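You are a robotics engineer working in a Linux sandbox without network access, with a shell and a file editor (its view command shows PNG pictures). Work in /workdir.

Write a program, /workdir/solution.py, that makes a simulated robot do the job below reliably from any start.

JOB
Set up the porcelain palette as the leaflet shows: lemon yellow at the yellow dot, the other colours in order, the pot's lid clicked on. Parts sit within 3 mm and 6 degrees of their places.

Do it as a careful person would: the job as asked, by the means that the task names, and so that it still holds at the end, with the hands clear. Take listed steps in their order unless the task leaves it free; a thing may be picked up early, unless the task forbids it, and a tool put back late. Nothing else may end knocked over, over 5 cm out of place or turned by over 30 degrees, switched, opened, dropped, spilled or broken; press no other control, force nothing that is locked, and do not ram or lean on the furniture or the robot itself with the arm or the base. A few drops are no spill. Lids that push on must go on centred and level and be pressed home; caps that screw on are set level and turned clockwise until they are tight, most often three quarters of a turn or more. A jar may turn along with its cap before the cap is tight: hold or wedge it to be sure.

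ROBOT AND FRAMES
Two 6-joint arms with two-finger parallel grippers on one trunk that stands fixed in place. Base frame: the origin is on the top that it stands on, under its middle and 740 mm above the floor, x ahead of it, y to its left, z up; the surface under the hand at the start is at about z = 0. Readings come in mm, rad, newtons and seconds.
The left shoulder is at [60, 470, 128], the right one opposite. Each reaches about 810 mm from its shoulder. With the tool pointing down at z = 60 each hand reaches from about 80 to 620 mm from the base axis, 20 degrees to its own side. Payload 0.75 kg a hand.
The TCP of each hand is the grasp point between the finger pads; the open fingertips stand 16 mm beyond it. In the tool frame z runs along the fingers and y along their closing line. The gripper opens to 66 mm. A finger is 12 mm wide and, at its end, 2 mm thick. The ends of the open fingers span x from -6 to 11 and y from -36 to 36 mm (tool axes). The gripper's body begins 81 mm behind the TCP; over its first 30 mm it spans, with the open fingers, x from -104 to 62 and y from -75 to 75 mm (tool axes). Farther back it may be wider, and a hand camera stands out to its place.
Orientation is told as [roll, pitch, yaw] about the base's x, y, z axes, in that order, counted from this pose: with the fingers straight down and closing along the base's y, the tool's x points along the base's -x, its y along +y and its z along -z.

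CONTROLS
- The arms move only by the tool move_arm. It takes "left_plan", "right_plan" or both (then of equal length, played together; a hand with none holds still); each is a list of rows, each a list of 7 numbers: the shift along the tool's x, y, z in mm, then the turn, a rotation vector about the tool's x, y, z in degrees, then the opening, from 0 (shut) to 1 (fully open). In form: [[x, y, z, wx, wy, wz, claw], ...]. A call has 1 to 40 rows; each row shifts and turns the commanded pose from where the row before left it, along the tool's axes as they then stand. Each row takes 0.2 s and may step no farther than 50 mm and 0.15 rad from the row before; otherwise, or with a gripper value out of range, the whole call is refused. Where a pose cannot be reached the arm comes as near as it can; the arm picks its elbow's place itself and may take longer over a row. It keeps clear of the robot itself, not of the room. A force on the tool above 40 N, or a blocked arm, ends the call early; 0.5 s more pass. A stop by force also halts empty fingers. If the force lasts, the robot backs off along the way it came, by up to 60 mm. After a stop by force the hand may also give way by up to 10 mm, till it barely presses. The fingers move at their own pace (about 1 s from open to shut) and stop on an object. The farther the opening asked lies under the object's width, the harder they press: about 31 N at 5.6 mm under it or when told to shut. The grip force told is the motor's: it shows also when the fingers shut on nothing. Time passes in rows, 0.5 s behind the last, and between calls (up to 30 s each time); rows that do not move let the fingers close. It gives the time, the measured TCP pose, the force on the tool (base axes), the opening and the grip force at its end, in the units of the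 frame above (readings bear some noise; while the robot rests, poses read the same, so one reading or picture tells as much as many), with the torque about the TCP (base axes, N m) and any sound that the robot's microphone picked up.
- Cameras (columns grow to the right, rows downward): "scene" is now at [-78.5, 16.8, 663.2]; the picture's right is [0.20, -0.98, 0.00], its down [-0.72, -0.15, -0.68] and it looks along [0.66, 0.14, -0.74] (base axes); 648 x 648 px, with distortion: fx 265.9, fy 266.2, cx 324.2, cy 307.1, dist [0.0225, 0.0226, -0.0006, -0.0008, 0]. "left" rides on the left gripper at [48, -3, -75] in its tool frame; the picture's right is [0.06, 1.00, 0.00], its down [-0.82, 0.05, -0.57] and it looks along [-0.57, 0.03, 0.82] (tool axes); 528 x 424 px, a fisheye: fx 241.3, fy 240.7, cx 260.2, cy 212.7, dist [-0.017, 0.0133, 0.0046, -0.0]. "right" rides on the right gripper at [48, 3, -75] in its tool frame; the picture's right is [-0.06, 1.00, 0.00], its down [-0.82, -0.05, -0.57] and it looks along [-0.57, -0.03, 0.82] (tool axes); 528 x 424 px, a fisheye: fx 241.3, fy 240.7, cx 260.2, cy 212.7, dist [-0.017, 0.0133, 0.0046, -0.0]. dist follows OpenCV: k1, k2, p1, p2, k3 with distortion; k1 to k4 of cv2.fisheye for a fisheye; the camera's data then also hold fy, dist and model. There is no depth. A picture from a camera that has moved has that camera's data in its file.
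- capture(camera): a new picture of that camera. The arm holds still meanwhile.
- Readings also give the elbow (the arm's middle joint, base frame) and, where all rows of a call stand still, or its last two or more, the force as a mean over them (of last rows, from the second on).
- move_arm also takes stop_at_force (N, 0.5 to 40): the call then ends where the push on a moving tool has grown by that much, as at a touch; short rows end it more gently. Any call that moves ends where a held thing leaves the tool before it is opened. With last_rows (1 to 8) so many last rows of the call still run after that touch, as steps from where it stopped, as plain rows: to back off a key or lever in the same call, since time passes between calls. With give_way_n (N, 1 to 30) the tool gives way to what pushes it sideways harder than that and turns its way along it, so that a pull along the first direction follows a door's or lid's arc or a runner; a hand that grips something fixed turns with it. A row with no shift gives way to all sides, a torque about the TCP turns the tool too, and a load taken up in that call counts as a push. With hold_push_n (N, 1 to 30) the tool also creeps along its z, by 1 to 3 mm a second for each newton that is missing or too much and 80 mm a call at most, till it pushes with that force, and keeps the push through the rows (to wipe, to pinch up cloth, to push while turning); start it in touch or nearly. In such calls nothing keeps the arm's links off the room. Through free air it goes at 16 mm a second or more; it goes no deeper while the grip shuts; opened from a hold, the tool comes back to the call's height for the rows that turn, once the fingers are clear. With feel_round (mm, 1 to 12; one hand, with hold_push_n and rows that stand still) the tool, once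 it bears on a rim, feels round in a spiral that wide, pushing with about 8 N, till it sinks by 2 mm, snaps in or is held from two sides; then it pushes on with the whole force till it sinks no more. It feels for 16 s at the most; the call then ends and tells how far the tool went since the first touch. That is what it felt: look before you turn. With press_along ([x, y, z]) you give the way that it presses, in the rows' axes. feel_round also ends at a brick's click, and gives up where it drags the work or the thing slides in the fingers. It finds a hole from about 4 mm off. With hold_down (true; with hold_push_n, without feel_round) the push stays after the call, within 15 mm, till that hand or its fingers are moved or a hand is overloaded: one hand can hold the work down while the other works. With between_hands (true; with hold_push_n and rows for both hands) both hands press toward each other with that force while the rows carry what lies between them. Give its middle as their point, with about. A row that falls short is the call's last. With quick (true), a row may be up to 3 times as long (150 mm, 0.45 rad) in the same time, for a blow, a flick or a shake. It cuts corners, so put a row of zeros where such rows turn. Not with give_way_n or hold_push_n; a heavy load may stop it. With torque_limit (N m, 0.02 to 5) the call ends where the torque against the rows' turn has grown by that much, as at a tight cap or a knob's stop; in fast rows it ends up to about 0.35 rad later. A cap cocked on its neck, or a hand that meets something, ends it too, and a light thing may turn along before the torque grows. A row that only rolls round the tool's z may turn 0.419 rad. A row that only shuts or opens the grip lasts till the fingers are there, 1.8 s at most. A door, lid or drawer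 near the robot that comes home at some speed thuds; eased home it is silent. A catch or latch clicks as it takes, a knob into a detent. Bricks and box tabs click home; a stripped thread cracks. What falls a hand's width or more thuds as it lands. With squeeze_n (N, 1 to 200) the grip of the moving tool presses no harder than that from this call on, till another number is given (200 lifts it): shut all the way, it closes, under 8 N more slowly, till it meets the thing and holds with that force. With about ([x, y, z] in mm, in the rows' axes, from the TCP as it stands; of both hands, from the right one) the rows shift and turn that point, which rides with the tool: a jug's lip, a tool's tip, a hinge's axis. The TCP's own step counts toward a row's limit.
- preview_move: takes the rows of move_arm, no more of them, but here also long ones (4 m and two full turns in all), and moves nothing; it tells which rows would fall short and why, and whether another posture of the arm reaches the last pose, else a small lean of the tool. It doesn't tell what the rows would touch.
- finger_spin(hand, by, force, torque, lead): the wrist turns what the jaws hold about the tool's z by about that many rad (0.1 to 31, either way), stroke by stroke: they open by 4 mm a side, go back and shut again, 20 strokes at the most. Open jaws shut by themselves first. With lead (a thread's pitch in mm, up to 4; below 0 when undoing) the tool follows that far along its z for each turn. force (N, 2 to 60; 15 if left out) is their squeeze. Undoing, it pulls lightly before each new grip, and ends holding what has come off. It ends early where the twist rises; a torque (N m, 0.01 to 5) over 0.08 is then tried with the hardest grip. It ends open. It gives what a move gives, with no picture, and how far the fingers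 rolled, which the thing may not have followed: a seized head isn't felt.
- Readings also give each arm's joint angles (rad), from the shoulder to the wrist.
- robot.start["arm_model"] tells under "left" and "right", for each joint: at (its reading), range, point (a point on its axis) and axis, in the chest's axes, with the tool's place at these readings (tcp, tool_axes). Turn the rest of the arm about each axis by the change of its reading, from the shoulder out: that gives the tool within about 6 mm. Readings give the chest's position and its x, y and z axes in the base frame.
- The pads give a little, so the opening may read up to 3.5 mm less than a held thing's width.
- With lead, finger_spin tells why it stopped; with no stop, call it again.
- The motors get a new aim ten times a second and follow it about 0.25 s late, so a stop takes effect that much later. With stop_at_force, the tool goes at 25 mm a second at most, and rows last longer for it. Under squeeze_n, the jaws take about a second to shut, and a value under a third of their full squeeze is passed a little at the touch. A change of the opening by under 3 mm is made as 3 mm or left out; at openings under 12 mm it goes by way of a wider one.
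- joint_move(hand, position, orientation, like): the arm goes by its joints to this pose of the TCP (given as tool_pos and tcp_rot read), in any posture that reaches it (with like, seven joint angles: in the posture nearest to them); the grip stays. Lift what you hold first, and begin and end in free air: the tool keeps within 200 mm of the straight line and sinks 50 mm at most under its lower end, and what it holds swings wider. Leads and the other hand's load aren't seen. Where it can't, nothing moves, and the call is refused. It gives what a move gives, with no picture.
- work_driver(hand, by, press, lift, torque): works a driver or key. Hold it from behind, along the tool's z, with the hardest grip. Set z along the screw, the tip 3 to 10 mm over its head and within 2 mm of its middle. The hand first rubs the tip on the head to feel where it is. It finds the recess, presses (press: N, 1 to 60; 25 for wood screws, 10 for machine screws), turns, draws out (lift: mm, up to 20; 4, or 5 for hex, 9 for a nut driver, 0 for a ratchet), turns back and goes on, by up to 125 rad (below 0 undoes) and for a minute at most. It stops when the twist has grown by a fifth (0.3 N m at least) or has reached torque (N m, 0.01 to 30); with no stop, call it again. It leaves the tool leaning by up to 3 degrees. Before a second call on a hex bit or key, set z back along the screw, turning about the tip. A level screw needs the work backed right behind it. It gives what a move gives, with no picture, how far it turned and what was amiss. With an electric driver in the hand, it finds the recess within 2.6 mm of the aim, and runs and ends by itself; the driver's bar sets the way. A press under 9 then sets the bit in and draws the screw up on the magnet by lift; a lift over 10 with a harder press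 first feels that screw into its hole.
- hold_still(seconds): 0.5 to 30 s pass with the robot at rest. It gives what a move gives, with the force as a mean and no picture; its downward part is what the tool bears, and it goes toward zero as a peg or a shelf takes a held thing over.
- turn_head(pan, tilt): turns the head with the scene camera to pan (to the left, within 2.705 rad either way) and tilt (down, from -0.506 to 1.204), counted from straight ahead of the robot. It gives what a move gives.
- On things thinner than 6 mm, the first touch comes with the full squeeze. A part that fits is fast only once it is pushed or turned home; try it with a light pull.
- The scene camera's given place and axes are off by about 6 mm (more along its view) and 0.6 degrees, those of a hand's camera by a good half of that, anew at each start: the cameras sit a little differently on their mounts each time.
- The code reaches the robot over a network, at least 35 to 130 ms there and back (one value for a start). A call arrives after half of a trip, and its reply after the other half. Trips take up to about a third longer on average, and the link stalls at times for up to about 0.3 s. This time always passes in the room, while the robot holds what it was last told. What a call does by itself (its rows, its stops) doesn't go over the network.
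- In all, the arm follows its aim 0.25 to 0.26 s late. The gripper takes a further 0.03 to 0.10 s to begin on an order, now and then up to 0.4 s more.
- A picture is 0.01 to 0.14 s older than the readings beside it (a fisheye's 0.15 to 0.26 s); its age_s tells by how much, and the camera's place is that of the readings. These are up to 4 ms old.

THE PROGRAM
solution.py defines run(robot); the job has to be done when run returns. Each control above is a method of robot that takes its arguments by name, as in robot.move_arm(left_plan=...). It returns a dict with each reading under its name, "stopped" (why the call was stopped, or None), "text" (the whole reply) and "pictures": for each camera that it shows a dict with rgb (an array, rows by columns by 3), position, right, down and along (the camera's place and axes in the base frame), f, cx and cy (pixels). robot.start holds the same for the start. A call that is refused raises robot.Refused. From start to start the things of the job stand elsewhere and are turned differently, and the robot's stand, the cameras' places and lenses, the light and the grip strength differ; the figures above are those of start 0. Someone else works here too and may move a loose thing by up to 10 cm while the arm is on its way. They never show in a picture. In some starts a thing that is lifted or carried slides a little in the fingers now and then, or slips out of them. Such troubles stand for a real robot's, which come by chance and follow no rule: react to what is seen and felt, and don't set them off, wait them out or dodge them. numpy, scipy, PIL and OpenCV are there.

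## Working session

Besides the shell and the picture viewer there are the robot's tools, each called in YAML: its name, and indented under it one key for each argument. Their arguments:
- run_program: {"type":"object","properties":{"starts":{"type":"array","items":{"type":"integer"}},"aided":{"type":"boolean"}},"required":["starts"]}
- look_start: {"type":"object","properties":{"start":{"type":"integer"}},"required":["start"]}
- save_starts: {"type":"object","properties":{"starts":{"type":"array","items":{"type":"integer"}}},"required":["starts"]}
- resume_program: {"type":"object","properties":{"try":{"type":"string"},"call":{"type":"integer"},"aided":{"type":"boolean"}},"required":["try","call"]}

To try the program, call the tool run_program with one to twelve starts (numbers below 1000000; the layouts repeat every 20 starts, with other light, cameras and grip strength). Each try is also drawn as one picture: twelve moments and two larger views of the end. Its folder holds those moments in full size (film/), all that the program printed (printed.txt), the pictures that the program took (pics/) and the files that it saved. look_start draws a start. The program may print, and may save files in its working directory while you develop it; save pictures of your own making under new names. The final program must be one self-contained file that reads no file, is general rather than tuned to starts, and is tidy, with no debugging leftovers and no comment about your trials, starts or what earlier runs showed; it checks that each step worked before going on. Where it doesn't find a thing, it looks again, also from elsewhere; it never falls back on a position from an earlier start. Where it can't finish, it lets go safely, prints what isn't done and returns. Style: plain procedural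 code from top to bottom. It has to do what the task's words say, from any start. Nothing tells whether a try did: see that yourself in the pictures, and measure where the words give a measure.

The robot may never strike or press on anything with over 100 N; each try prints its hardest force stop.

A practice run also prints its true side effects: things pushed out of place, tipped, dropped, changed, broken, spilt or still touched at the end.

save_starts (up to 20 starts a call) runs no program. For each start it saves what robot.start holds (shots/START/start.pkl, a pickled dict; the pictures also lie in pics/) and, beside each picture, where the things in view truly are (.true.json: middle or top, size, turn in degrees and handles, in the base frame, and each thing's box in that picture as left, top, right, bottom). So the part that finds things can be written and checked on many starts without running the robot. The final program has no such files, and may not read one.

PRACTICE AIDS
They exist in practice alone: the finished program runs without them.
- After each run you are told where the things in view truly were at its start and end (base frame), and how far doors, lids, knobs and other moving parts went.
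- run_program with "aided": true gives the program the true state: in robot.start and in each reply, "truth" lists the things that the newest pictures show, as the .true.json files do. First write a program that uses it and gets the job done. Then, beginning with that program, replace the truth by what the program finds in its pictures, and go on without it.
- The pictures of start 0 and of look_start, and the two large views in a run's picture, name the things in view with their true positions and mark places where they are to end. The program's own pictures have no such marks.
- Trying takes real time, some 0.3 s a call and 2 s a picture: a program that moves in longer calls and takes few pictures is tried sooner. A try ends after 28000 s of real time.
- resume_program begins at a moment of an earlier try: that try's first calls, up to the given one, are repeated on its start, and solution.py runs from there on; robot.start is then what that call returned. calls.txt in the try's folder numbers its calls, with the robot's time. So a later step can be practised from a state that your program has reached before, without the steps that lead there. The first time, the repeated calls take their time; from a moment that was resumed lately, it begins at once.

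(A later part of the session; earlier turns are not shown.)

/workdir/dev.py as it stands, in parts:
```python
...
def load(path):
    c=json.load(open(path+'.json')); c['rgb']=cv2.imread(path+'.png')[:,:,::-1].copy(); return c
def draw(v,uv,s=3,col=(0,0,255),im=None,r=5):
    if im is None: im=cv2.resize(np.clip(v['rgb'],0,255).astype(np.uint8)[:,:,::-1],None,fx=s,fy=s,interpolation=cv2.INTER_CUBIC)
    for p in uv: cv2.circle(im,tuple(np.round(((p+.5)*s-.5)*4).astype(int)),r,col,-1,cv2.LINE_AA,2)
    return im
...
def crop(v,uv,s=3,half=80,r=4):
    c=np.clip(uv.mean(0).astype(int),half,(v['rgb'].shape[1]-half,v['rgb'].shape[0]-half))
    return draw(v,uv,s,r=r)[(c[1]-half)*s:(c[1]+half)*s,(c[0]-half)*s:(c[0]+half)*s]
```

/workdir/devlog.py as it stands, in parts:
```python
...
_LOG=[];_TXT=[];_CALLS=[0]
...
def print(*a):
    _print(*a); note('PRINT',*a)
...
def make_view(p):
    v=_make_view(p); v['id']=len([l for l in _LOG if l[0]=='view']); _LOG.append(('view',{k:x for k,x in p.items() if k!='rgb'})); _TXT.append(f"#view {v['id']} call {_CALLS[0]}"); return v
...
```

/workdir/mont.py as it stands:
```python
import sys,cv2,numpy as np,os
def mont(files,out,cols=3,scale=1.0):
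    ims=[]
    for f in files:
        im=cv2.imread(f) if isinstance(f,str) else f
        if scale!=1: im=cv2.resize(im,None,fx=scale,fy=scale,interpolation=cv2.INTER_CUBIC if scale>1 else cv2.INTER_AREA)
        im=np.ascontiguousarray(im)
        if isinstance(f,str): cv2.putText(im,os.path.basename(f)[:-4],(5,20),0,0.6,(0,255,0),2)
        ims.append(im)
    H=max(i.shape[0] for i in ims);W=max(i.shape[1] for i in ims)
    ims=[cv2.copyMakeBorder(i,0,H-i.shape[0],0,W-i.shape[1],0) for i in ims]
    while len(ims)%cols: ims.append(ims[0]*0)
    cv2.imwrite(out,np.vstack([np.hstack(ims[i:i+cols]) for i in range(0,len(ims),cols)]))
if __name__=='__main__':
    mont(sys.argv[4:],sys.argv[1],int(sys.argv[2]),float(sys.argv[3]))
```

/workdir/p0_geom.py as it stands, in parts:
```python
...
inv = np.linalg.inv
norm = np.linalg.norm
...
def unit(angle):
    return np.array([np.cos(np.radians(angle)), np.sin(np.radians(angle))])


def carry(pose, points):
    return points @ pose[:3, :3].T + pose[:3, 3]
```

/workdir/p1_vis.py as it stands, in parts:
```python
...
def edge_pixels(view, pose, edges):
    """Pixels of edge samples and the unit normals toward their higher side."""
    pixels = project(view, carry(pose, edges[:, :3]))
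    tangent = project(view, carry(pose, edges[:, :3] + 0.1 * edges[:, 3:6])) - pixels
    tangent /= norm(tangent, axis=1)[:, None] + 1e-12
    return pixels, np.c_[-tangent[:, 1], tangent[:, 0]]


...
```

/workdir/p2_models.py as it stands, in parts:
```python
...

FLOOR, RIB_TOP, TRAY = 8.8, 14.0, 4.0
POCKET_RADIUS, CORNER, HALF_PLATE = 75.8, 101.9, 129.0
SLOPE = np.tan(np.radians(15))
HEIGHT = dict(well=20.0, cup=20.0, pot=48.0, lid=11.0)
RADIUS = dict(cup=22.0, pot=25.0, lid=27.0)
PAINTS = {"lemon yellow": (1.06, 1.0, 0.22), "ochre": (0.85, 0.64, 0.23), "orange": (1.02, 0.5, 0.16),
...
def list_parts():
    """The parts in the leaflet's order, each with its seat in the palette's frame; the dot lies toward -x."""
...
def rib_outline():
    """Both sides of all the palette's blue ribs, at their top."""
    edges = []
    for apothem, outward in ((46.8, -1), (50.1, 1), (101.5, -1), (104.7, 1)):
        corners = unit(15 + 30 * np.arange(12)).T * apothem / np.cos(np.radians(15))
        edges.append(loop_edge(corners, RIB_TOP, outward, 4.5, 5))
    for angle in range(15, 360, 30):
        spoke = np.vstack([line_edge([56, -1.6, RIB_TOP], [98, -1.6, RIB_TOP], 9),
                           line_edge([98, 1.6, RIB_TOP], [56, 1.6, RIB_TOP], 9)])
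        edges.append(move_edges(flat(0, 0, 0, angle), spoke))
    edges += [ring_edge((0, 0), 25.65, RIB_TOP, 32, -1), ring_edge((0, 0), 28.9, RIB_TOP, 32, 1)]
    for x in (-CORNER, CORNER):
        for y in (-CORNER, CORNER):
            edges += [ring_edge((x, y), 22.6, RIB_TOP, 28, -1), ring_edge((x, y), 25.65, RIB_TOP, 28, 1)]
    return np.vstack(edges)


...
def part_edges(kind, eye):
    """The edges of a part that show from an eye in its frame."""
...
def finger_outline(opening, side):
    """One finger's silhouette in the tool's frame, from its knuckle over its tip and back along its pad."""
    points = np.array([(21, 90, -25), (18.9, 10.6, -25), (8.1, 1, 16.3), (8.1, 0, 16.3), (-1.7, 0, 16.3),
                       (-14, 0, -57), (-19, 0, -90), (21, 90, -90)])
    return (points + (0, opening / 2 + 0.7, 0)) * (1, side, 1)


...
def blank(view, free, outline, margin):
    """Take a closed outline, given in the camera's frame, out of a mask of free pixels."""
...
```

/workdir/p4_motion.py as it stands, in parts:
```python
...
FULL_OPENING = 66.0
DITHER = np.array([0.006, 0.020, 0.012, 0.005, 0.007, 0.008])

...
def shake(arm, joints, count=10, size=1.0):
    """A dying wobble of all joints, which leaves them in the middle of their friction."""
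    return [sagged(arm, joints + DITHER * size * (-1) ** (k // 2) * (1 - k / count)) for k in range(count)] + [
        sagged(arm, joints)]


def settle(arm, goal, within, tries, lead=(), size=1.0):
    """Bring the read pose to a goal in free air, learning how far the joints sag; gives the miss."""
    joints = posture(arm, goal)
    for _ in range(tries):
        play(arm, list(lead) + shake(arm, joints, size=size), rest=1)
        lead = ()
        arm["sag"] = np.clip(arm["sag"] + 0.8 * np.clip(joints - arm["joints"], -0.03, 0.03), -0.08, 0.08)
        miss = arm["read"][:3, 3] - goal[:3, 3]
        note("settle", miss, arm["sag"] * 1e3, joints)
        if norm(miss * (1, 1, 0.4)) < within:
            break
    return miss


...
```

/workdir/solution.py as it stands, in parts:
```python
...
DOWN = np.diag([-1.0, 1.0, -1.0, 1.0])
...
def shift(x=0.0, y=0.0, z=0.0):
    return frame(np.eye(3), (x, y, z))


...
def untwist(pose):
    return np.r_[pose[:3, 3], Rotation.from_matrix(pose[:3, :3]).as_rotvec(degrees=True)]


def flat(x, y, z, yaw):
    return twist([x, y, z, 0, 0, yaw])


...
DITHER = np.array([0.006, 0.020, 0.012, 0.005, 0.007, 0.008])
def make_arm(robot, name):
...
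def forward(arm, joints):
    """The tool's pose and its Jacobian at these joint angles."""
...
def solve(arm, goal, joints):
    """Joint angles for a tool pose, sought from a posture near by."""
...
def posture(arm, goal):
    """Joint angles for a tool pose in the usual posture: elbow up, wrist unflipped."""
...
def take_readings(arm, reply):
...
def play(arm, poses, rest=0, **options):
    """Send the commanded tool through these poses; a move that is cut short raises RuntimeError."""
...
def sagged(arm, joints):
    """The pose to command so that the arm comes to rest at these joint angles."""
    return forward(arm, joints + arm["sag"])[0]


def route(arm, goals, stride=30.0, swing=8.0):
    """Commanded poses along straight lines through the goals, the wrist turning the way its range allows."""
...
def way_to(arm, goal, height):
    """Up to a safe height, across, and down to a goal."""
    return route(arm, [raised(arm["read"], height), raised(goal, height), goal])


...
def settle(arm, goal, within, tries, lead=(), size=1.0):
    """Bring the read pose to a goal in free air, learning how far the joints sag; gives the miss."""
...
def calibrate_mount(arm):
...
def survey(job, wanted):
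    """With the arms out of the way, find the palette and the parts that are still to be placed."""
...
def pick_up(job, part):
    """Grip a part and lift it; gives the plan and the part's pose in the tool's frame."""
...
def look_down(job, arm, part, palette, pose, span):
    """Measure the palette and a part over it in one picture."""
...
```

```bash
cd /workdir && f=runs/012_start0/notes.txt; sed -n '/===== rose/,/===== violet/p' $f | cut -c1-150 | grep -v '^#'; sed -n '/===== cup 1/,/===== cup 2/p' $f | cut -c1-150 | grep -v '^settle' | head -24;  sed -n '/===== pot/,/===== lid/p' $f | cut -c1-150 | head -7; sed -n '/===== lid/,$p' $f | grep -v '^settle' | cut -c1-150 | head -22
```

```text
===== rose
survey [331.3  68.6] 0.20 (np.float32(0.81397927), 847, 0.948488241881299, array([ 0.5, -0. , -0. , -0. ], dtype=float32)) 15 15 0.91
plan left 0.30 True [0. 0. 0.]
found {'turquoise': np.float64(1.04), 'rose': np.float64(0.9), 'sap green': np.float64(0.59)}
first [220.3 305.4   5.4] [-2.3 -0.2 -0.1] [0.3 1.1] -88.68 84 0.99
plan left 0.05 True [0. 0. 0.]
settle [-0.2 -0.2  2.1] [  0.7 -10.1  -2.9   0.8  -1.5  -0.9] [ 0.8 -0.2  2.4  0.   0.9 -0.8]
second [220.2 306.8   4.5] [-1.1 -0.7] -88.22 75 0.88 30.00
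settle [-0.9  0.8 -0. ] [-0.5 -7.  -6.2  1.8 -1.2 -6.5] [ 0.8 -0.2  2.5 -0.   0.8 -0.7]
gripped 49.30 31.00
held [-0.5  0.  -0.3  0.5  0.2  0.5] [-0.   0.  -0.5  0.5  0.2  0.5] 63 0.95
part [ 0.  -0.1 -0.3 -0.5 -0.  -0.3] 37 0.54
palette [ 1.  -0.5  0.2 -0.3 -0.5  1.6] 254 0.78
settle [ 0.3  0.8 -4.7] [  1.5 -14.7  -7.1  -0.    1.5   3.2] [0.8 0.4 1.5 0.  1.2 0.3]
settle [-1.   0.8 -2.9] [  1.4 -19.6  -7.5  -0.6  -1.2   3. ] [0.8 0.4 1.5 0.  1.2 0.3]
settle [-0.7 -0.1 -0.6] [ -0.1 -18.7 -10.7   0.2   2.1   2.7] [0.8 0.4 1.5 0.  1.2 0.3]
part [-0.2  0.  -0.1  0.9  0.7  0.6] 45 0.66
palette [-0.2  0.6  0.5 -0.2 -0.1 -0. ] 222 0.80
off [ 0.  -0.9 25.   0.1  0.1 -0.1]
settle [-0.1 -0.8  2.1] [ -0.8 -15.5 -10.   -0.8   1.9  -2. ] [0.8 0.4 1.6 0.  1.1 0.3]
settle [ 0.6  0.4 -0.6] [  0.  -16.7  -9.7   0.3   2.3  -2.9] [0.8 0.4 1.6 0.  1.1 0.3]
settle [-0.9  1.  -0.1] [  0.1 -17.2  -9.1   0.2  -3.8  -3.3] [0.8 0.4 1.6 0.  1.1 0.3]
settle [-0.2 -0.6 -0.9] [ -0.4 -16.9 -12.3  -1.    2.8  -2.1] [0.8 0.4 1.6 0.  1.1 0.3]
part [-0.   0.1 -0.2  0.3  0.1 -0.1] 57 0.84
palette [ 0.2  0.3  0.1 -0.1  0.  -0.1] 179 0.77
off [ 0.  -1.   8.3 -0.1 -0.2  0. ]
settle [-0.1  0.3 -0.2] [ -0.4 -16.6 -13.4  -0.5   3.   -2.2] [0.8 0.4 1.6 0.  1.1 0.3]
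down -3 [ 0.1 -0.1  6.6] [-2.46, 2.78, -1.12]
down 3 [ 1.5 -1.7  5.5] [0.23, -0.05, 6.25]
down 7 [ 2.4 -2.6  5.2] [-2.75, 2.13, 8.37]
part [ 0.1  0.1  0.2  0.9 -0.9  0.3] 59 0.88
palette [-0.3 -0.1 -0.1 -0.1 -0.1 -0. ] 172 0.72
seated? [ 4.3 -1.2  5.3 -0.5 -1.4 -0.1] [ 4.4 -1.1  5.4  0.4 -2.3  0.2]
part [ 1.6  0.6 -1.6  0.4  1.1  1.6] 35 0.41
palette [ 0.4 -0.4  0.2  0.1  0.1  0.2] 301 0.80
RESULT rose [ 1.3  0.8 -1.9  0.4  1.   1.4]
===== violet
===== cup 1
#view 124 call 597
survey [331.8  68.1] 0.12 (np.float32(0.771464), 686, 0.8727735368956743, array([ 0.5, -0. , -0. , -0. ], dtype=float32)) 7 7 0.95
plan left 0.01 True [0. 0. 0.]
#view 125 call 601
found {'cup 1': np.float64(0.63)}
first [399.2 473.2   1.7] [-0.6 -6.7 -3.9] [-1.8  0.4] 4.00 69 1.00
plan left 0.04 True [0. 0. 0.]
#view 126 call 606
second [396.7 473.1   0.6] [-2.4  0.1] 8.00 5 0.07 30.00
PRINT cup 1: not clearly seen; trying again
#view 127 call 611
survey [331.8  68.1] 0.14 (np.float32(0.77220136), 687, 0.8740458015267175, array([ 0.5, -0. , -0. , -0. ], dtype=float32)) 7 7 0.76
plan left 0.02 True [0. 0. 0.]
#view 128 call 615
found {'pot': np.float64(0.6), 'cup 1': np.float64(0.64)}
first [398.4 306.2   1.2] [-1.  -0.7 -4.1] [-2.1  0.9] 3.99 70 1.00
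plan left 0.04 True [0. 0. 0.]
#view 129 call 619
second [397.5 307.2   2.1] [-1.8  0.7] -0.01 52 0.73 19.71
gripped 42.80 31.00
#view 130 call 623
held [-0.   0.3  0.6  0.  -0.   0. ] [ 0.5  0.3  1.5  0.  -0.   0. ] 47 0.85
#view 131 call 625
===== pot
#view 166 call 760
survey [332.   68.1] 0.36 (np.float32(0.6888097), 580, 0.8262108262108262, array([ 0.5, -0. , -0. , -0. ], dtype=float32)) 4 4 0.86
plan left 0.01 True [0. 0. 0.]
#view 167 call 764
found {'cup 2': np.float64(0.72)}
PRINT pot: not where it was seen; trying again
===== lid
#view 178 call 814
survey [332.1  68.1] 0.37 (np.float32(0.68742764), 577, 0.8219373219373219, array([ 0.5, -0. , -0. , -0. ], dtype=float32)) 4 4 1.09
plan right 2.04 True [  0. -20.   0.]
#view 179 call 818
found {'lid': np.float64(0.98)}
first [ 416.3 -227.9    8.4] [ 0.5 -3.5  7.6] [-0.2  0.6] -0.00 52 1.00
plan right 1.84 True [  0. -20.   0.]
#view 180 call 823
second [ 415.3 -226.8    7.7] [-0.2  1.4] -4.00 52 1.00 30.00
gripped 54.70 31.30
#view 181 call 827
held [ 1.1 -0.2  0.3 -0.5 -0.3  4. ] [ 0.1 -0.2 -0.5 -0.5 -0.3  4. ] 40 1.00
#view 182 call 829
part [ 0.5 -0.5 -0.2  1.   0.3  4. ] 29 0.71
palette [ 1.5 -0.9 -0.7 -1.  -1.2  2.7] 250 0.72
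#view 183 call 833
part [-0.2  0.2  0.7  2.   0.9  0. ] 29 0.71
palette [-0.6  0.1 -0.   0.2 -0.2  0.1] 222 0.70
off [ 0.2 -1.6 23.6 -0.   0.3 -0.2]
#view 184 call 835
part [ 0.1 -0.3  0.  -0.4  0.8 -0. ] 32 0.78
```

View /workdir/runs/012_start0/film.png

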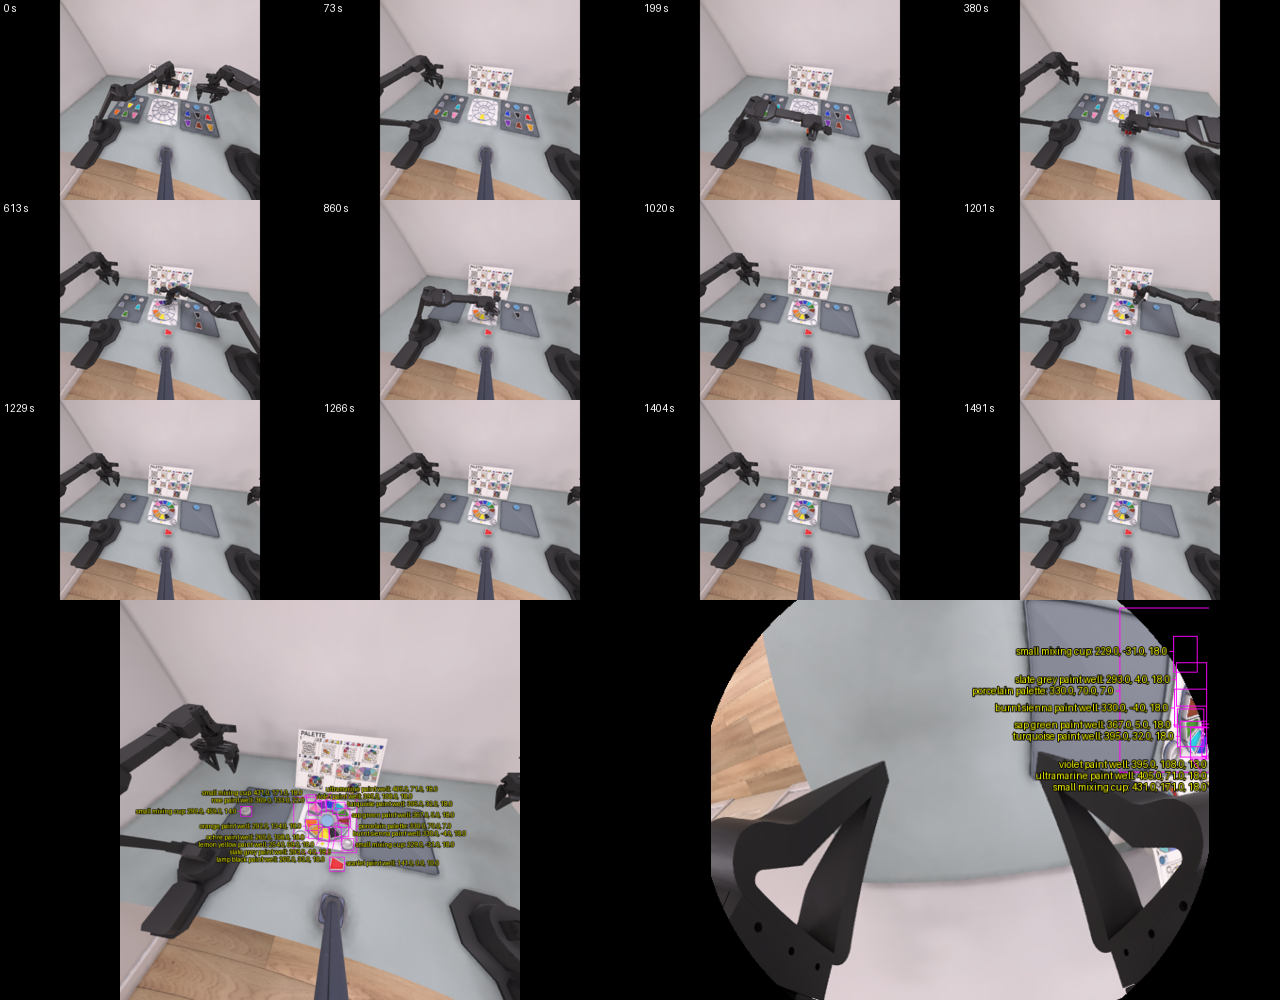

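```bash
cd /workdir && cat >> dev.py <<'E'
def note(*a): pass
def open_run(name):
    d=glob.glob(f'/workdir/runs/{name}*')[0]; L=pickle.load(open(d+'/log.pkl','rb'))
    files=[f for f in sorted(glob.glob(d+'/pics/*.png'),key=lambda f:int(os.path.basename(f).split('_')[0])) if not os.path.basename(f).startswith('000')]
    V=[l[1] for l in L if l[0]=='view'];H={l[1]:l for l in L if l[0]=='hand'}
    assert len(V)==len(files),(len(V),len(files))
    def view(i):
        v=make_view(dict(V[i],rgb=cv2.imread(files[i])[:,:,::-1]))
        if i in H:
            _,_,name,read,mount,width=H[i];v['pose']=read@mount;v['read']=read;v['mount']=mount;v['width']=width
            for side in(-1,1): v['free']=blank(v,v['free'],carry(inv(mount),finger_outline(width,side)),4)
        return v
    return L,view
def show(L,view,ids,s=2,half=110,cols=4,pal=False,out='v/a.png'):
    ims=[]
    for i in ids:
        v=view(i);uv=[]
        for l in L:
            if l[0]=='part' and l[1]==i:
                T=inv(v['pose'])@l[4][0];uv.append(edge_pixels(v,T,part_edges(l[2],inv(T)[:3,3]))[0])
        if half and uv: im=crop(v,np.vstack(uv),s,half,3)
        else: im=cv2.resize(draw(v,np.vstack(uv) if uv else [],1,r=2),None,fx=s*(2*half/528 if half else 1),fy=s*(2*half/528 if half else 1))
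        im=np.ascontiguousarray(im);cv2.putText(im,str(i),(5,20),0,.7,(0,255,0),2);ims.append(im)
    mont(ims,out,cols)
E
f=runs/012_start0/notes.txt; sed -n '/===== cup 1/,/===== cup 2/p' $f | grep -v '^settle' | tail -n +24 | cut -c1-120; python3 - <<'E'
from dev import *
L,view=open_run('012')
show(L,view,[125,167,130,131,132,133,134,135])
E
```

```text
#view 131 call 625
part [-0.5 -0.   0.5 -0.4  0.7 -0. ] 47 0.84
palette [ 3.8 -5.2 -1.3 -0.9 -1.9  1.6] 168 0.67
#view 132 call 627
part [-0.5 -0.1  0.7 -0.6  0.9  4. ] 49 0.88
palette [-0.5  0.6  0.7 -0.1 -0.5  0. ] 109 0.69
off [-1.3 -0.3 23.5  0.7 -0.1  0. ]
#view 133 call 629
part [-0.5 -0.1  0.5 -0.7  0.8 -4. ] 48 0.84
palette [-0.3 -0.2  0.5 -0.2 -0.   0.1] 90 0.73
off [-0.7 -1.   8.5 -0.  -0.   0. ]
down -3 [ 0.2 -1.   6.1] [1.24, -1.34, -0.4]
down 3 [ 1.3 -0.3  0.4] [1.39, -0.86, 0.0]
down 7 [ 0.5  0.5 -3.5] [4.28, -2.55, 2.7]
down 11 [ 0.7  0.4 -3.8] [-1.72, 1.97, 5.53]
#view 134 call 637
part [-0.3  0.1  0.6  0.1  0.1 -4. ] 35 0.61
palette [-0.5  0.2  0.9 -0.5  1.2 -0.7] 62 0.63
seated? [ 1.5  0.2 -1.8 -1.5 -0.3  0.8] [ 1.1  0.3 -1.1 -1.4 -0.2 -3.2]
#view 135 call 640
part [ 0.  -0.2 -1.2  0.1  0.5 -0. ] 55 0.77
palette [ 0.4 -0.2  0.1 -0.1 -0.9  0.3] 102 0.74
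RESULT cup 1 [-0.4 -0.4 -2.8  1.   0.5 -0.3]
===== cup 2
```

View /workdir/v/a.png

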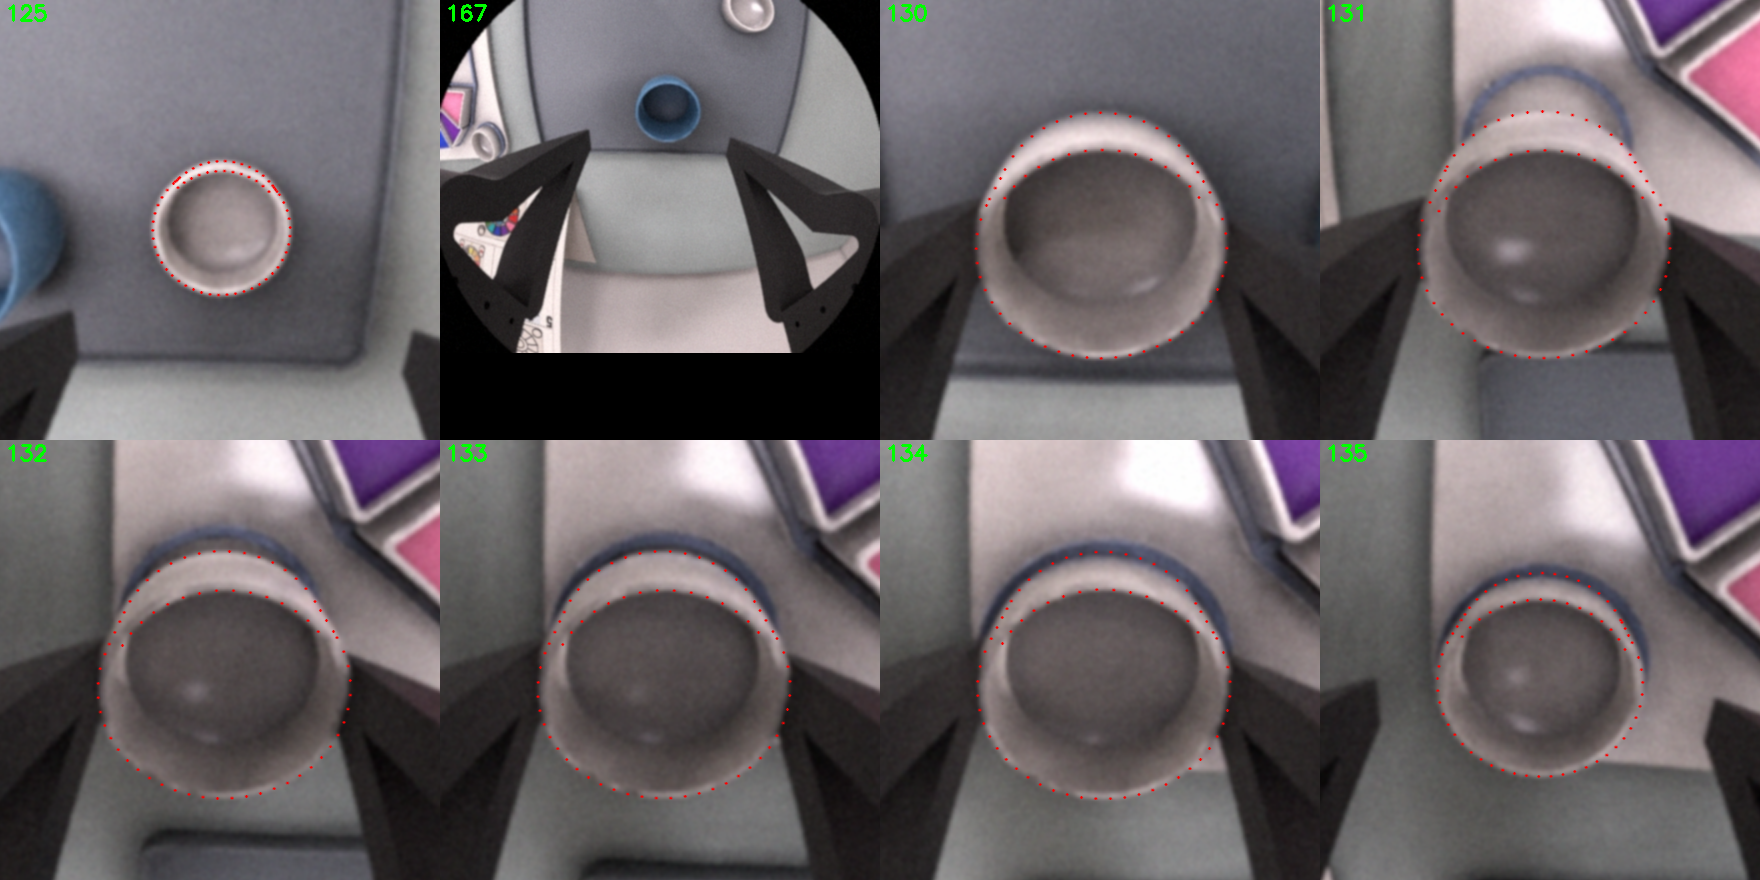

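```bash
cd /workdir && python3 - <<'E'
s=open('p2_models.py').read()
for a,b in (("FLOOR, RIB_TOP, TRAY = 8.8, 14.0, 4.0","FLOOR, RIB_TOP, TRAY = 8.0, 13.2, 4.0"),("75.8, 101.9, 129.0","75.0, 100.9, 127.7"),
 ("((46.8, -1), (50.1, 1), (101.5, -1), (104.7, 1))","((46.3, -1), (49.6, 1), (100.4, -1), (103.6, 1))"),
 ("25.65, RIB_TOP, 32","25.4, RIB_TOP, 32"),("28.9, RIB","28.6, RIB"),("22.6, RIB","22.4, RIB"),("25.65, RIB_TOP, 28","25.4, RIB_TOP, 28"),
 ("cup=22.0, pot=25.0, lid=27.0","cup=21.7, pot=24.8, lid=27.8")):
    assert a in s,a; s=s.replace(a,b)
open('p2_models.py','w').write(s)
E
cat > exp.py <<'E'

def run(robot):
    job = dict(robot=robot, arms=[make_arm(robot, name) for name in ("right", "left")], arm=None,
               parts=list_parts(), palette=None, leaflet=0.0)
    for arm in job["arms"]: calibrate_mount(arm)
    rng=np.random.default_rng(0);D=[]
    for p in ((330,300,150),(380,30,120)):
        q=posture(arm,flat(*p,0)@DOWN);settle(arm,flat(*p,0)@DOWN,1,2,route(arm,[flat(*p,0)@DOWN]))
        for k in range(14):
            r=play(arm,[sagged(arm,q+rng.uniform(-1.5,1.5,6)*DITHER)],rest=3)
            J=forward(arm,arm['joints'])[1];w=np.r_[np.array(r['left_mean force'])/1000,r['left_ft_torque']]
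            D.append(np.r_[solve(arm,arm['aim'],q)-arm['joints'],J.T@w])
    _LOG.append(('K',np.array(D)))
    part=job['parts'][0];survey(job,part);plan,held=pick_up(job,part);arm=plan['arm'];kind='well'
    palette=job['palette']
    for k in(4,10):
        seat=job['parts'][k]['seat']
        play(arm,way_to(arm,shift(z=45)@palette@seat@inv(held),100),rest=2)
        palette,seen=look_down(job,arm,part,palette,arm['read']@held,18)
        for dx,dy,dyaw in((0,0,0),(2,0,0),(-2,0,0),(0,2,0),(0,-2,0),(2.5,2,1.5),(-2,-2.5,-1.5)):
            goal=palette@seat@flat(dx,dy,9,dyaw)@inv(held)
            settle(arm,goal,.7,4,route(arm,[shift(z=8)@arm['read'],goal],10),.8)
            palette,seen=look_down(job,arm,part,palette,arm['read']@held,3)
            a=untwist(inv(palette@seat)@arm['read']@held);t=arm['reply']['time_s']
            try: play(arm,[],rest=10,hold_push_n=6,feel_round=4,press_along=(-arm['aim'][2,:3]).tolist())
            except RuntimeError as e: note('ERR',e)
            note('FEEL',k,a[[0,1,2,5]],untwist(inv(palette@seat)@arm['read']@held),arm['reply']['time_s']-t,arm['reply']['left_wrist_force'])
            arm['aim']=sagged(arm,arm['joints'])
            play(arm,route(arm,[shift(z=25)@arm['read']],10))
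            g=shift(z=20)@palette@seat@inv(held)
            take_readings(arm,robot.joint_move(hand='left',position=g[:3,3].tolist(),orientation=Rotation.from_matrix((g@DOWN)[:3,:3]).as_euler('xyz').tolist(),like=np.insert(posture(arm,g),2,0).tolist()));arm['aim']=g
E
cat > build.sh <<'E'
cat p[0-9]_*.py "$@" > solution.py
E
sh build.sh exp.py devlog.py
```

```text
(no output)
```

run_program:
  starts: [0]

```text
start 0: the program ran to its end; ended at 466 s after 157 calls; force stops 0; side effects: palette lemon yellow is still touched; picture: runs/013_start0/film.png
truly, at the start (base frame, mm): porcelain palette middle [329.0, 70.0, 7.0], turned -90.0 degrees; lemon yellow paint well middle [308.0, 392.0, 14.0], turned -95.0 degrees; ochre paint well middle [242.0, -307.0, 14.0], turned -90.0 degrees; orange paint well middle [220.0, 473.0, 14.0], turned -85.0 degrees; scarlet paint well middle [330.0, -307.0, 14.0], turned 85.0 degrees; rose paint well middle [221.0, 309.0, 14.0], turned -90.0 degrees; violet paint well middle [242.0, -143.0, 14.0], turned -85.0 degrees; ultramarine paint well middle [330.0, -143.0, 14.0], turned 85.0 degrees; turquoise paint well middle [309.0, 310.0, 14.0], turned 90.0 degrees; sap green paint well middle [220.0, 391.0, 14.0], turned 95.0 degrees; burnt sienna paint well middle [242.0, -225.0, 14.0], turned 85.0 degrees; slate grey paint well middle [308.0, 474.0, 14.0], turned 90.0 degrees; lamp black paint well middle [330.0, -225.0, 14.0], turned -85.0 degrees; small mixing cup middle [396.0, 474.0, 14.0], turned -90.0 degrees; small mixing cup middle [397.0, 310.0, 14.0], turned -90.0 degrees; small mixing cup middle [418.0, -143.0, 14.0], turned -90.0 degrees
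truly, at the end (base frame, mm): porcelain palette middle [325.0, 74.0, 7.0], turned -89.0 degrees; lemon yellow paint well middle [286.0, 12.0, 33.0], turned 151.0 degrees; ochre paint well middle [242.0, -307.0, 14.0], turned -90.0 degrees; orange paint well middle [220.0, 473.0, 14.0], turned -85.0 degrees; scarlet paint well middle [330.0, -307.0, 14.0], turned 85.0 degrees; rose paint well middle [221.0, 309.0, 14.0], turned -90.0 degrees; violet paint well middle [242.0, -143.0, 14.0], turned -85.0 degrees; ultramarine paint well middle [330.0, -143.0, 14.0], turned 85.0 degrees; turquoise paint well middle [309.0, 310.0, 14.0], turned 90.0 degrees; sap green paint well middle [220.0, 391.0, 14.0], turned 95.0 degrees; burnt sienna paint well middle [242.0, -225.0, 14.0], turned 85.0 degrees; slate grey paint well middle [308.0, 474.0, 14.0], turned 90.0 degrees; lamp black paint well middle [330.0, -225.0, 14.0], turned -85.0 degrees; small mixing cup middle [396.0, 474.0, 14.0], turned -90.0 degrees; small mixing cup middle [418.0, -143.0, 14.0], turned -90.0 degrees; small mixing cup middle [418.0, -307.0, 14.0], turned -90.0 degrees
```

```bash
cd /workdir && d=$(ls -d runs/*|tail -1); grep -E '^(FEEL|ERR|TEXT)' $d/notes.txt | cut -c1-230; python3 - <<E
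from dev import *
L=pickle.load(open('$d/log.pkl','rb'));D=[l[1] for l in L if l[0]=='K'][0]
for half in(D[:14],D[14:]):
    print([ (round(np.polyfit(half[:,j],half[:,6+j],1)[0],1),round(np.corrcoef(half[:,j],half[:,6+j])[0,1],2)) for j in range(6)]); print(half[:,:6].min(0)*1e3,half[:,:6].max(0)*1e3)
E
```

```text
TEXT 68 move_arm None ['the left tool went since the first touch: [-0.1, 1.0, -1.5]']
FEEL 4 [ 2.4 -0.4  9.2 -0.5] [ 6.7 -1.2  4.5 -0.6 -2.4 -1.3] 18.30 [9.4, -9.2, 8.8]
TEXT 75 move_arm None ['the left tool went since the first touch: [-0.2, 1.4, -0.2]']
FEEL 4 [ 1.8  0.1  8.6 -0. ] [ 5.6  0.1  4.3 -0.3 -1.9  1.4] 18.30 [-3.3, 6.5, 8.5]
TEXT 80 move_arm None ['the left tool went since the first touch: [-1.6, 1.6, -5.5]']
FEEL 4 [-2.3  0.1  7.6 -0. ] [ 0.3 -0.8 -1.3 -0.  -1.2  1. ] 18.20 [9.6, -2.6, 10.7]
TEXT 86 move_arm None ['the left tool went since the first touch: [0.0, -1.2, -0.1]']
FEEL 4 [ 4.   2.   9.9 -0.8] [10.2 -0.6  4.1 -0.5 -1.9 -1.3] 18.50 [-3.0, 4.1, 9.3]
TEXT 91 move_arm None ['the left tool went since the first touch: [-5.5, -0.7, -0.2]']
FEEL 4 [-0.2 -1.8  7.7  0.4] [ 0.4 -6.8  4.5 -0.4 -1.9  0.6] 18.30 [12.3, -9.0, 8.0]
TEXT 98 move_arm None ['the left tool went since the first touch: [1.4, 0.6, -0.2]']
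FEEL 4 [1.8 2.2 8.3 1.6] [ 8.9  1.3  4.2 -0.7 -1.5  0.3] 18.40 [-9.1, 7.1, 9.1]
TEXT 105 move_arm stopped in row 10 (left hand): it sank and bears again, or is held from two sides; the commanded pose is now the measured one ['the left tool went since the first touch: [0.3, 4.9, -6.1]', 'stopped in row 10 (lef
ERR stopped in row 10 (left hand): it sank and bears again, or is held from two sides; the commanded pose is now the measured one
FEEL 4 [-1.8 -3.1  9.1 -1.8] [-0.3  0.  -1.8 -0.3 -2.  -0.5] 12.50 [-3.1, 2.6, -0.2]
TEXT 113 move_arm stopped in row 10 (left hand): it sank and bears again, or is held from two sides; the commanded pose is now the measured one ['the left tool went since the first touch: [-1.6, 4.5, -5.9]', 'stopped in row 10 (le
ERR stopped in row 10 (left hand): it sank and bears again, or is held from two sides; the commanded pose is now the measured one
FEEL 10 [-0.   0.5  9.1  0.1] [ 0.6 -1.  -1.5  0.8  0.4  0.3] 7.00 [3.3, -6.3, 1.8]
TEXT 118 move_arm stopped in row 10 (left hand): it sank and bears again, or is held from two sides; the commanded pose is now the measured one ['the left tool went since the first touch: [-0.2, 3.8, -6.2]', 'stopped in row 10 (le
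ERR stopped in row 10 (left hand): it sank and bears again, or is held from two sides; the commanded pose is now the measured one
FEEL 10 [1.8 0.9 9.  0.1] [ 0.7 -0.6 -2.   0.   1.3 -0.1] 6.50 [5.3, -8.9, 3.7]
TEXT 126 move_arm stopped in row 10 (left hand): it sank and bears again, or is held from two sides; the commanded pose is now the measured one ['the left tool went since the first touch: [-4.6, 4.1, -5.8]', 'stopped in row 10 (le
ERR stopped in row 10 (left hand): it sank and bears again, or is held from two sides; the commanded pose is now the measured one
FEEL 10 [-2.2 -1.1  6.6  0.3] [ 0.8 -0.5 -1.7  1.   1.8  0.5] 8.60 [3.0, -5.8, 1.1]
TEXT 134 move_arm None ['the left tool went since the first touch: [-1.9, -2.5, -0.7]']
FEEL 10 [-0.9  2.6  8.5 -0. ] [-3.8  8.1  3.1  1.   1.3  1.4] 18.40 [-8.4, 17.0, 9.6]
TEXT 142 move_arm stopped in row 10 (left hand): it sank and bears again, or is held from two sides; the commanded pose is now the measured one ['the left tool went since the first touch: [-3.8, 3.3, -6.4]', 'stopped in row 10 (le
ERR stopped in row 10 (left hand): it sank and bears again, or is held from two sides; the commanded pose is now the measured one
FEEL 10 [-0.2 -2.  10.5  0.2] [ 0.9 -0.8 -2.7  0.2  1.7  0.3] 9.00 [6.1, -12.1, 4.7]
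TEXT 147 move_arm None ['the left tool went since the first touch: [-1.5, -3.1, -0.6]']
FEEL 10 [ 1.   3.  10.1  1.6] [-3.1  9.4  2.1  1.5  2.   1.6] 18.60 [8.1, -14.1, 11.5]
TEXT 155 move_arm stopped in row 10 (left hand): it sank and bears again, or is held from two sides; the commanded pose is now the measured one ['the left tool went since the first touch: [-4.5, 1.4, -6.2]', 'stopped in row 10 (le
ERR stopped in row 10 (left hand): it sank and bears again, or is held from two sides; the commanded pose is now the measured one
FEEL 10 [-0.8 -3.6  6.7 -1.6] [ 0.6 -0.9 -2.5  0.6  1.6 -0.5] 10.00 [6.4, -12.5, 5.6]
[(np.float64(-27.5), np.float64(-0.74)), (np.float64(-100.3), np.float64(-0.73)), (np.float64(-256.9), np.float64(-0.89)), (np.float64(-26.8), np.float64(-0.55)), (np.float64(-107.6), np.float64(-0.25)), (np.float64(2.1), np.float64(0.26))]
[ -1.91 -19.89 -18.2   -4.69  -3.62  -2.71] [5.84 2.16 0.51 3.38 4.21 7.38]
[(np.float64(-31.2), np.float64(-0.48)), (np.float64(36.6), np.float64(0.3)), (np.float64(-246.9), np.float64(-0.55)), (np.float64(-20.0), np.float64(-0.6)), (np.float64(-13.1), np.float64(-0.02)), (np.float64(-1.7), np.float64(-0.26))]
[ -4.33 -39.01 -22.27  -5.3   -4.67  -5.58] [ 4.1  -1.98  3.4   8.03 11.99  4.66]
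```

```bash
cd /workdir && python3 - <<'E'
s=open('p4_motion.py').read()
s=s.replace('''DITHER = np''','''STIFFNESS = np.array([250.0, 250.0, 250.0, 25.0, 25.0, 25.0]) * 1000
DITHER = np''')
s=s.replace('''def settle(arm''','''def pressing(arm, goal, force):
    """Joint angles that make the soft arm, held up at a goal, push straight down with a force."""
    joints = solve(arm, goal, arm["joints"])
    return joints - forward(arm, joints)[1][2] * force / STIFFNESS


def circling(arm, goal, force, radius):
    """One lap round a goal and back to it, pushing down and wobbling all the way."""
    laps = [shift(*radius * min(1.0, k / 2, (16 - k) / 2) * unit(30 * k)) @ goal for k in range(1, 17)]
    return [sagged(arm, pressing(arm, pose, force) + 0.6 * DITHER * (-1) ** (k // 2)) for k, pose in enumerate(laps)]


def settle(arm''')
s=s.replace('''        arm["sag"] = np.clip(arm["sag"] + 0.8 * np.clip(joints - arm["joints"], -0.03, 0.03), -0.08, 0.08)
        miss = arm["read"][:3, 3] - goal[:3, 3]
''','''        miss = arm["read"][:3, 3] - goal[:3, 3]
        gain = 0.8 if norm(miss) > 2 else 0.45
        arm["sag"] = np.clip(arm["sag"] + gain * np.clip(joints - arm["joints"], -0.03, 0.03), -0.08, 0.08)
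''')
open('p4_motion.py','w').write(s)
E
cat > exp.py <<'E'

def run(robot):
    job = dict(robot=robot, arms=[make_arm(robot, name) for name in ("right", "left")], arm=None,
               parts=list_parts(), palette=None, leaflet=0.0)
    for arm in job["arms"]: calibrate_mount(arm)
    part=job['parts'][0];survey(job,part);plan,held=pick_up(job,part);arm=plan['arm'];kind='well'
    palette=job['palette']
    for k in(4,10,1):
        seat=job['parts'][k]['seat']
        play(arm,way_to(arm,shift(z=45)@palette@seat@inv(held),100),rest=2)
        palette,seen=look_down(job,arm,part,palette,arm['read']@held,18)
        for dx,dy,dyaw in((0,0,0),(2,0,0),(-2,0,0),(0,2,0),(0,-2,0),(2.5,2,1.5),(-2,-2.5,-1.5),(0,0,0)):
            s=seat@flat(dx,dy,0,dyaw)
            goal=palette@shift(z=9)@s@inv(held)
            settle(arm,goal,.8,3,route(arm,[shift(z=12)@arm['read'],goal],10),.8)
            palette,seen=look_down(job,arm,part,palette,arm['read']@held,3)
            now=lambda:untwist(inv(palette@seat)@arm['read']@held)
            out=[now()[[0,1,2,5]]]
            goal=palette@shift(z=4)@s@inv(held)
            play(arm,shake(arm,pressing(arm,goal,4),8,.7),rest=2);out.append(now()[:3])
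            for radius in(2.5,4,5.5,7):
                if now()[2]<2.5: break
                play(arm,circling(arm,goal,4,radius)+shake(arm,pressing(arm,goal,4),6,.6),rest=2);out.append(now()[:3])
            note('STIR',k,(dx,dy,dyaw),*out,arm['reply']['left_mean force'])
E
sh build.sh exp.py devlog.py
```

```text
(no output)
```

run_program:
  starts: [0]

```text
start 0: the program ran to its end; ended at 562 s after 178 calls; force stops 0; side effects: palette lemon yellow is still touched; picture: runs/014_start0/film.png
truly, at the start (base frame, mm): porcelain palette middle [329.0, 70.0, 7.0], turned -90.0 degrees; lemon yellow paint well middle [308.0, 392.0, 14.0], turned -95.0 degrees; ochre paint well middle [242.0, -307.0, 14.0], turned -90.0 degrees; orange paint well middle [220.0, 473.0, 14.0], turned -85.0 degrees; scarlet paint well middle [330.0, -307.0, 14.0], turned 85.0 degrees; rose paint well middle [221.0, 309.0, 14.0], turned -90.0 degrees; violet paint well middle [242.0, -143.0, 14.0], turned -85.0 degrees; ultramarine paint well middle [330.0, -143.0, 14.0], turned 85.0 degrees; turquoise paint well middle [309.0, 310.0, 14.0], turned 90.0 degrees; sap green paint well middle [220.0, 391.0, 14.0], turned 95.0 degrees; burnt sienna paint well middle [242.0, -225.0, 14.0], turned 85.0 degrees; slate grey paint well middle [308.0, 474.0, 14.0], turned 90.0 degrees; lamp black paint well middle [330.0, -225.0, 14.0], turned -85.0 degrees; small mixing cup middle [396.0, 474.0, 14.0], turned -90.0 degrees; small mixing cup middle [397.0, 310.0, 14.0], turned -90.0 degrees; small mixing cup middle [418.0, -143.0, 14.0], turned -90.0 degrees
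truly, at the end (base frame, mm): porcelain palette middle [327.0, 72.0, 7.0], turned -90.0 degrees; lemon yellow paint well middle [262.0, 111.0, 21.0], turned 60.0 degrees; ochre paint well middle [242.0, -307.0, 14.0], turned -90.0 degrees; orange paint well middle [220.0, 473.0, 14.0], turned -85.0 degrees; scarlet paint well middle [330.0, -307.0, 14.0], turned 85.0 degrees; rose paint well middle [221.0, 309.0, 14.0], turned -90.0 degrees; violet paint well middle [242.0, -143.0, 14.0], turned -85.0 degrees; ultramarine paint well middle [330.0, -143.0, 14.0], turned 85.0 degrees; turquoise paint well middle [309.0, 310.0, 14.0], turned 90.0 degrees; sap green paint well middle [220.0, 391.0, 14.0], turned 95.0 degrees; burnt sienna paint well middle [242.0, -225.0, 14.0], turned 85.0 degrees; slate grey paint well middle [308.0, 474.0, 14.0], turned 90.0 degrees; lamp black paint well middle [330.0, -225.0, 14.0], turned -85.0 degrees; small mixing cup middle [418.0, -143.0, 14.0], turned -90.0 degrees; small mixing cup middle [418.0, -307.0, 14.0], turned -90.0 degrees; water pot middle [396.0, 392.0, 26.0], turned -90.0 degrees
```

```bash
cd /workdir && d=$(ls -d runs/*|tail -1); grep -E '^(STIR|ERR|TEXT)' $d/notes.txt | sed 's/  */ /g'| cut -c1-230
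```

```text
STIR 4 (0, 0, 0) [ 0.3 -0.5 9. -0.1] [-0.8 0.5 4.2] [-0.2 0.6 1.8] [5.79, -6.24, -0.01]
STIR 4 (2, 0, 0) [ 1.9 -0.2 8.4 0.1] [1.6 0.5 2.4] [3.12, -2.95, -0.1]
STIR 4 (-2, 0, 0) [-1.6 0.2 8.5 0.2] [-2.6 0.6 5.1] [-1. 0.5 3.8] [-0.6 0.4 2.8] [-0.8 0.4 3.2] [-0.7 0.5 2.7] [5.31, -5.31, -1.31]
STIR 4 (0, 2, 0) [-0.4 2.9 8.6 -0. ] [1.4 2.1 6.6] [1.1 2.7 5.8] [-1. 0.6 1.8] [2.1, -3.47, -1.82]
STIR 4 (0, -2, 0) [ 0.5 -2.3 8.7 0.1] [-1. -2.3 5.2] [-0.5 -0.2 2.5] [-0.13, 1.41, -1.86]
STIR 4 (2.5, 2, 1.5) [2. 2.4 8.7 1.4] [3.4 2. 5.9] [3.8 2.6 5.6] [4.7 3. 5.6] [3.7 3. 5.5] [3.7 2.8 5.5] [4.23, -3.63, 4.89]
STIR 4 (-2, -2.5, -1.5) [-2.3 -2. 8. -1.5] [-1.4 -3. 5. ] [-1.2 0.6 3. ] [-0.9 -0.4 2.5] [-1.3 -1.2 3.8] [-1.1 -1.7 3.9] [2.72, -2.86, 0.12]
STIR 4 (0, 0, 0) [ 0.2 -0.8 9.7 -0.1] [-0.6 0.1 4.2] [-1.1 0.3 2.1] [-1.97, 1.54, -2.48]
STIR 10 (0, 0, 0) [-0.8 0.7 9.1 0.2] [-0.2 -0.9 2.7] [ 0.9 -1.1 -0.4] [2.32, -5.06, -0.67]
STIR 10 (2, 0, 0) [ 1.8 -0.2 9.3 0. ] [ 2.4 -0.7 4.5] [ 1.5 -1.4 2.8] [ 1.2 -1. 0.2] [2.68, -4.23, -4.9]
STIR 10 (-2, 0, 0) [-2.5 0.3 10.3 0.1] [0.1 0.4 3.7] [-2.6 -0.6 4.6] [-1.2 -0.5 4.5] [-0.8 0.9 3.8] [-1.4 0.1 4.5] [-0.82, 3.01, -0.02]
STIR 10 (0, 2, 0) [-1. 2.7 10.7 -0.1] [1.3 0.9 2.6] [ 1.3 -0.2 0.5] [-1.88, 4.68, -2.97]
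STIR 10 (0, -2, 0) [-0.2 -1.6 9.6 -0. ] [ 1.1 -1.3 2.8] [ 0.8 -1.1 1.6] [2.25, -5.53, -0.74]
STIR 10 (2.5, 2, 1.5) [2.4 1.5 8.2 1.5] [2.6 3.5 4.3] [1.4 0.5 3. ] [2.2 1.1 4.1] [2.5 1. 4. ] [2.7 1.7 5.2] [0.1, 0.25, 1.08]
STIR 10 (-2, -2.5, -1.5) [-2.2 -1.9 8.4 -1.4] [-1. -2.4 3.9] [-1.6 -3.6 4. ] [ 1.3 -1.2 -1.2] [5.49, -12.67, -2.53]
STIR 10 (0, 0, 0) [-0.3 -0.1 9.5 0.3] [1.7 0.2 3.5] [ 1.7 -1. 1.2] [-1.91, 4.96, -3.16]
STIR 1 (0, 0, 0) [-0.2 -0.6 9.6 0.2] [-0.7 1.1 3.8] [1.1 1.2 1.9] [0.0, -0.32, -2.4]
STIR 1 (2, 0, 0) [ 2.3 -0.2 9.1 0.1] [1.3 1. 3.2] [1.4 0.9 1. ] [0.9, -1.28, -1.55]
STIR 1 (-2, 0, 0) [-2.3 -0.1 8.4 -0.2] [-1.7 -0.4 3.3] [ 0.1 0.3 -0.8] [1.45, -1.89, -2.0]
STIR 1 (0, 2, 0) [ 0.3 2.3 9. -0.2] [0.4 2.2 3.8] [1.9 1.1 1.8] [2.19, -1.98, -1.72]
STIR 1 (0, -2, 0) [-0.8 -1.6 8.5 0. ] [-0.8 -1.8 2. ] [0.72, -1.85, -1.06]
STIR 1 (2.5, 2, 1.5) [3.1 2.5 8.5 1.5] [2.8 2.2 3.8] [2.8 1.3 3.9] [2.6 2.4 3.8] [2.2 3.1 3.5] [2.8 3.4 4. ] [-1.65, 3.11, -0.56]
STIR 1 (-2, -2.5, -1.5) [-2.2 -2.4 9.4 -1.6] [-3.4 -2.6 3.5] [-1.6 -3. 3.5] [-0.7 -4.6 3.4] [-0.5 -2.8 3.4] [-1.2 -1.8 3. ] [-0.28, 0.65, 1.49]
STIR 1 (0, 0, 0) [-0.1 -0.4 8.3 0.1] [0.6 0.4 3.7] [ 1.2 0.4 -0.1] [3.97, -5.21, -2.12]
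```

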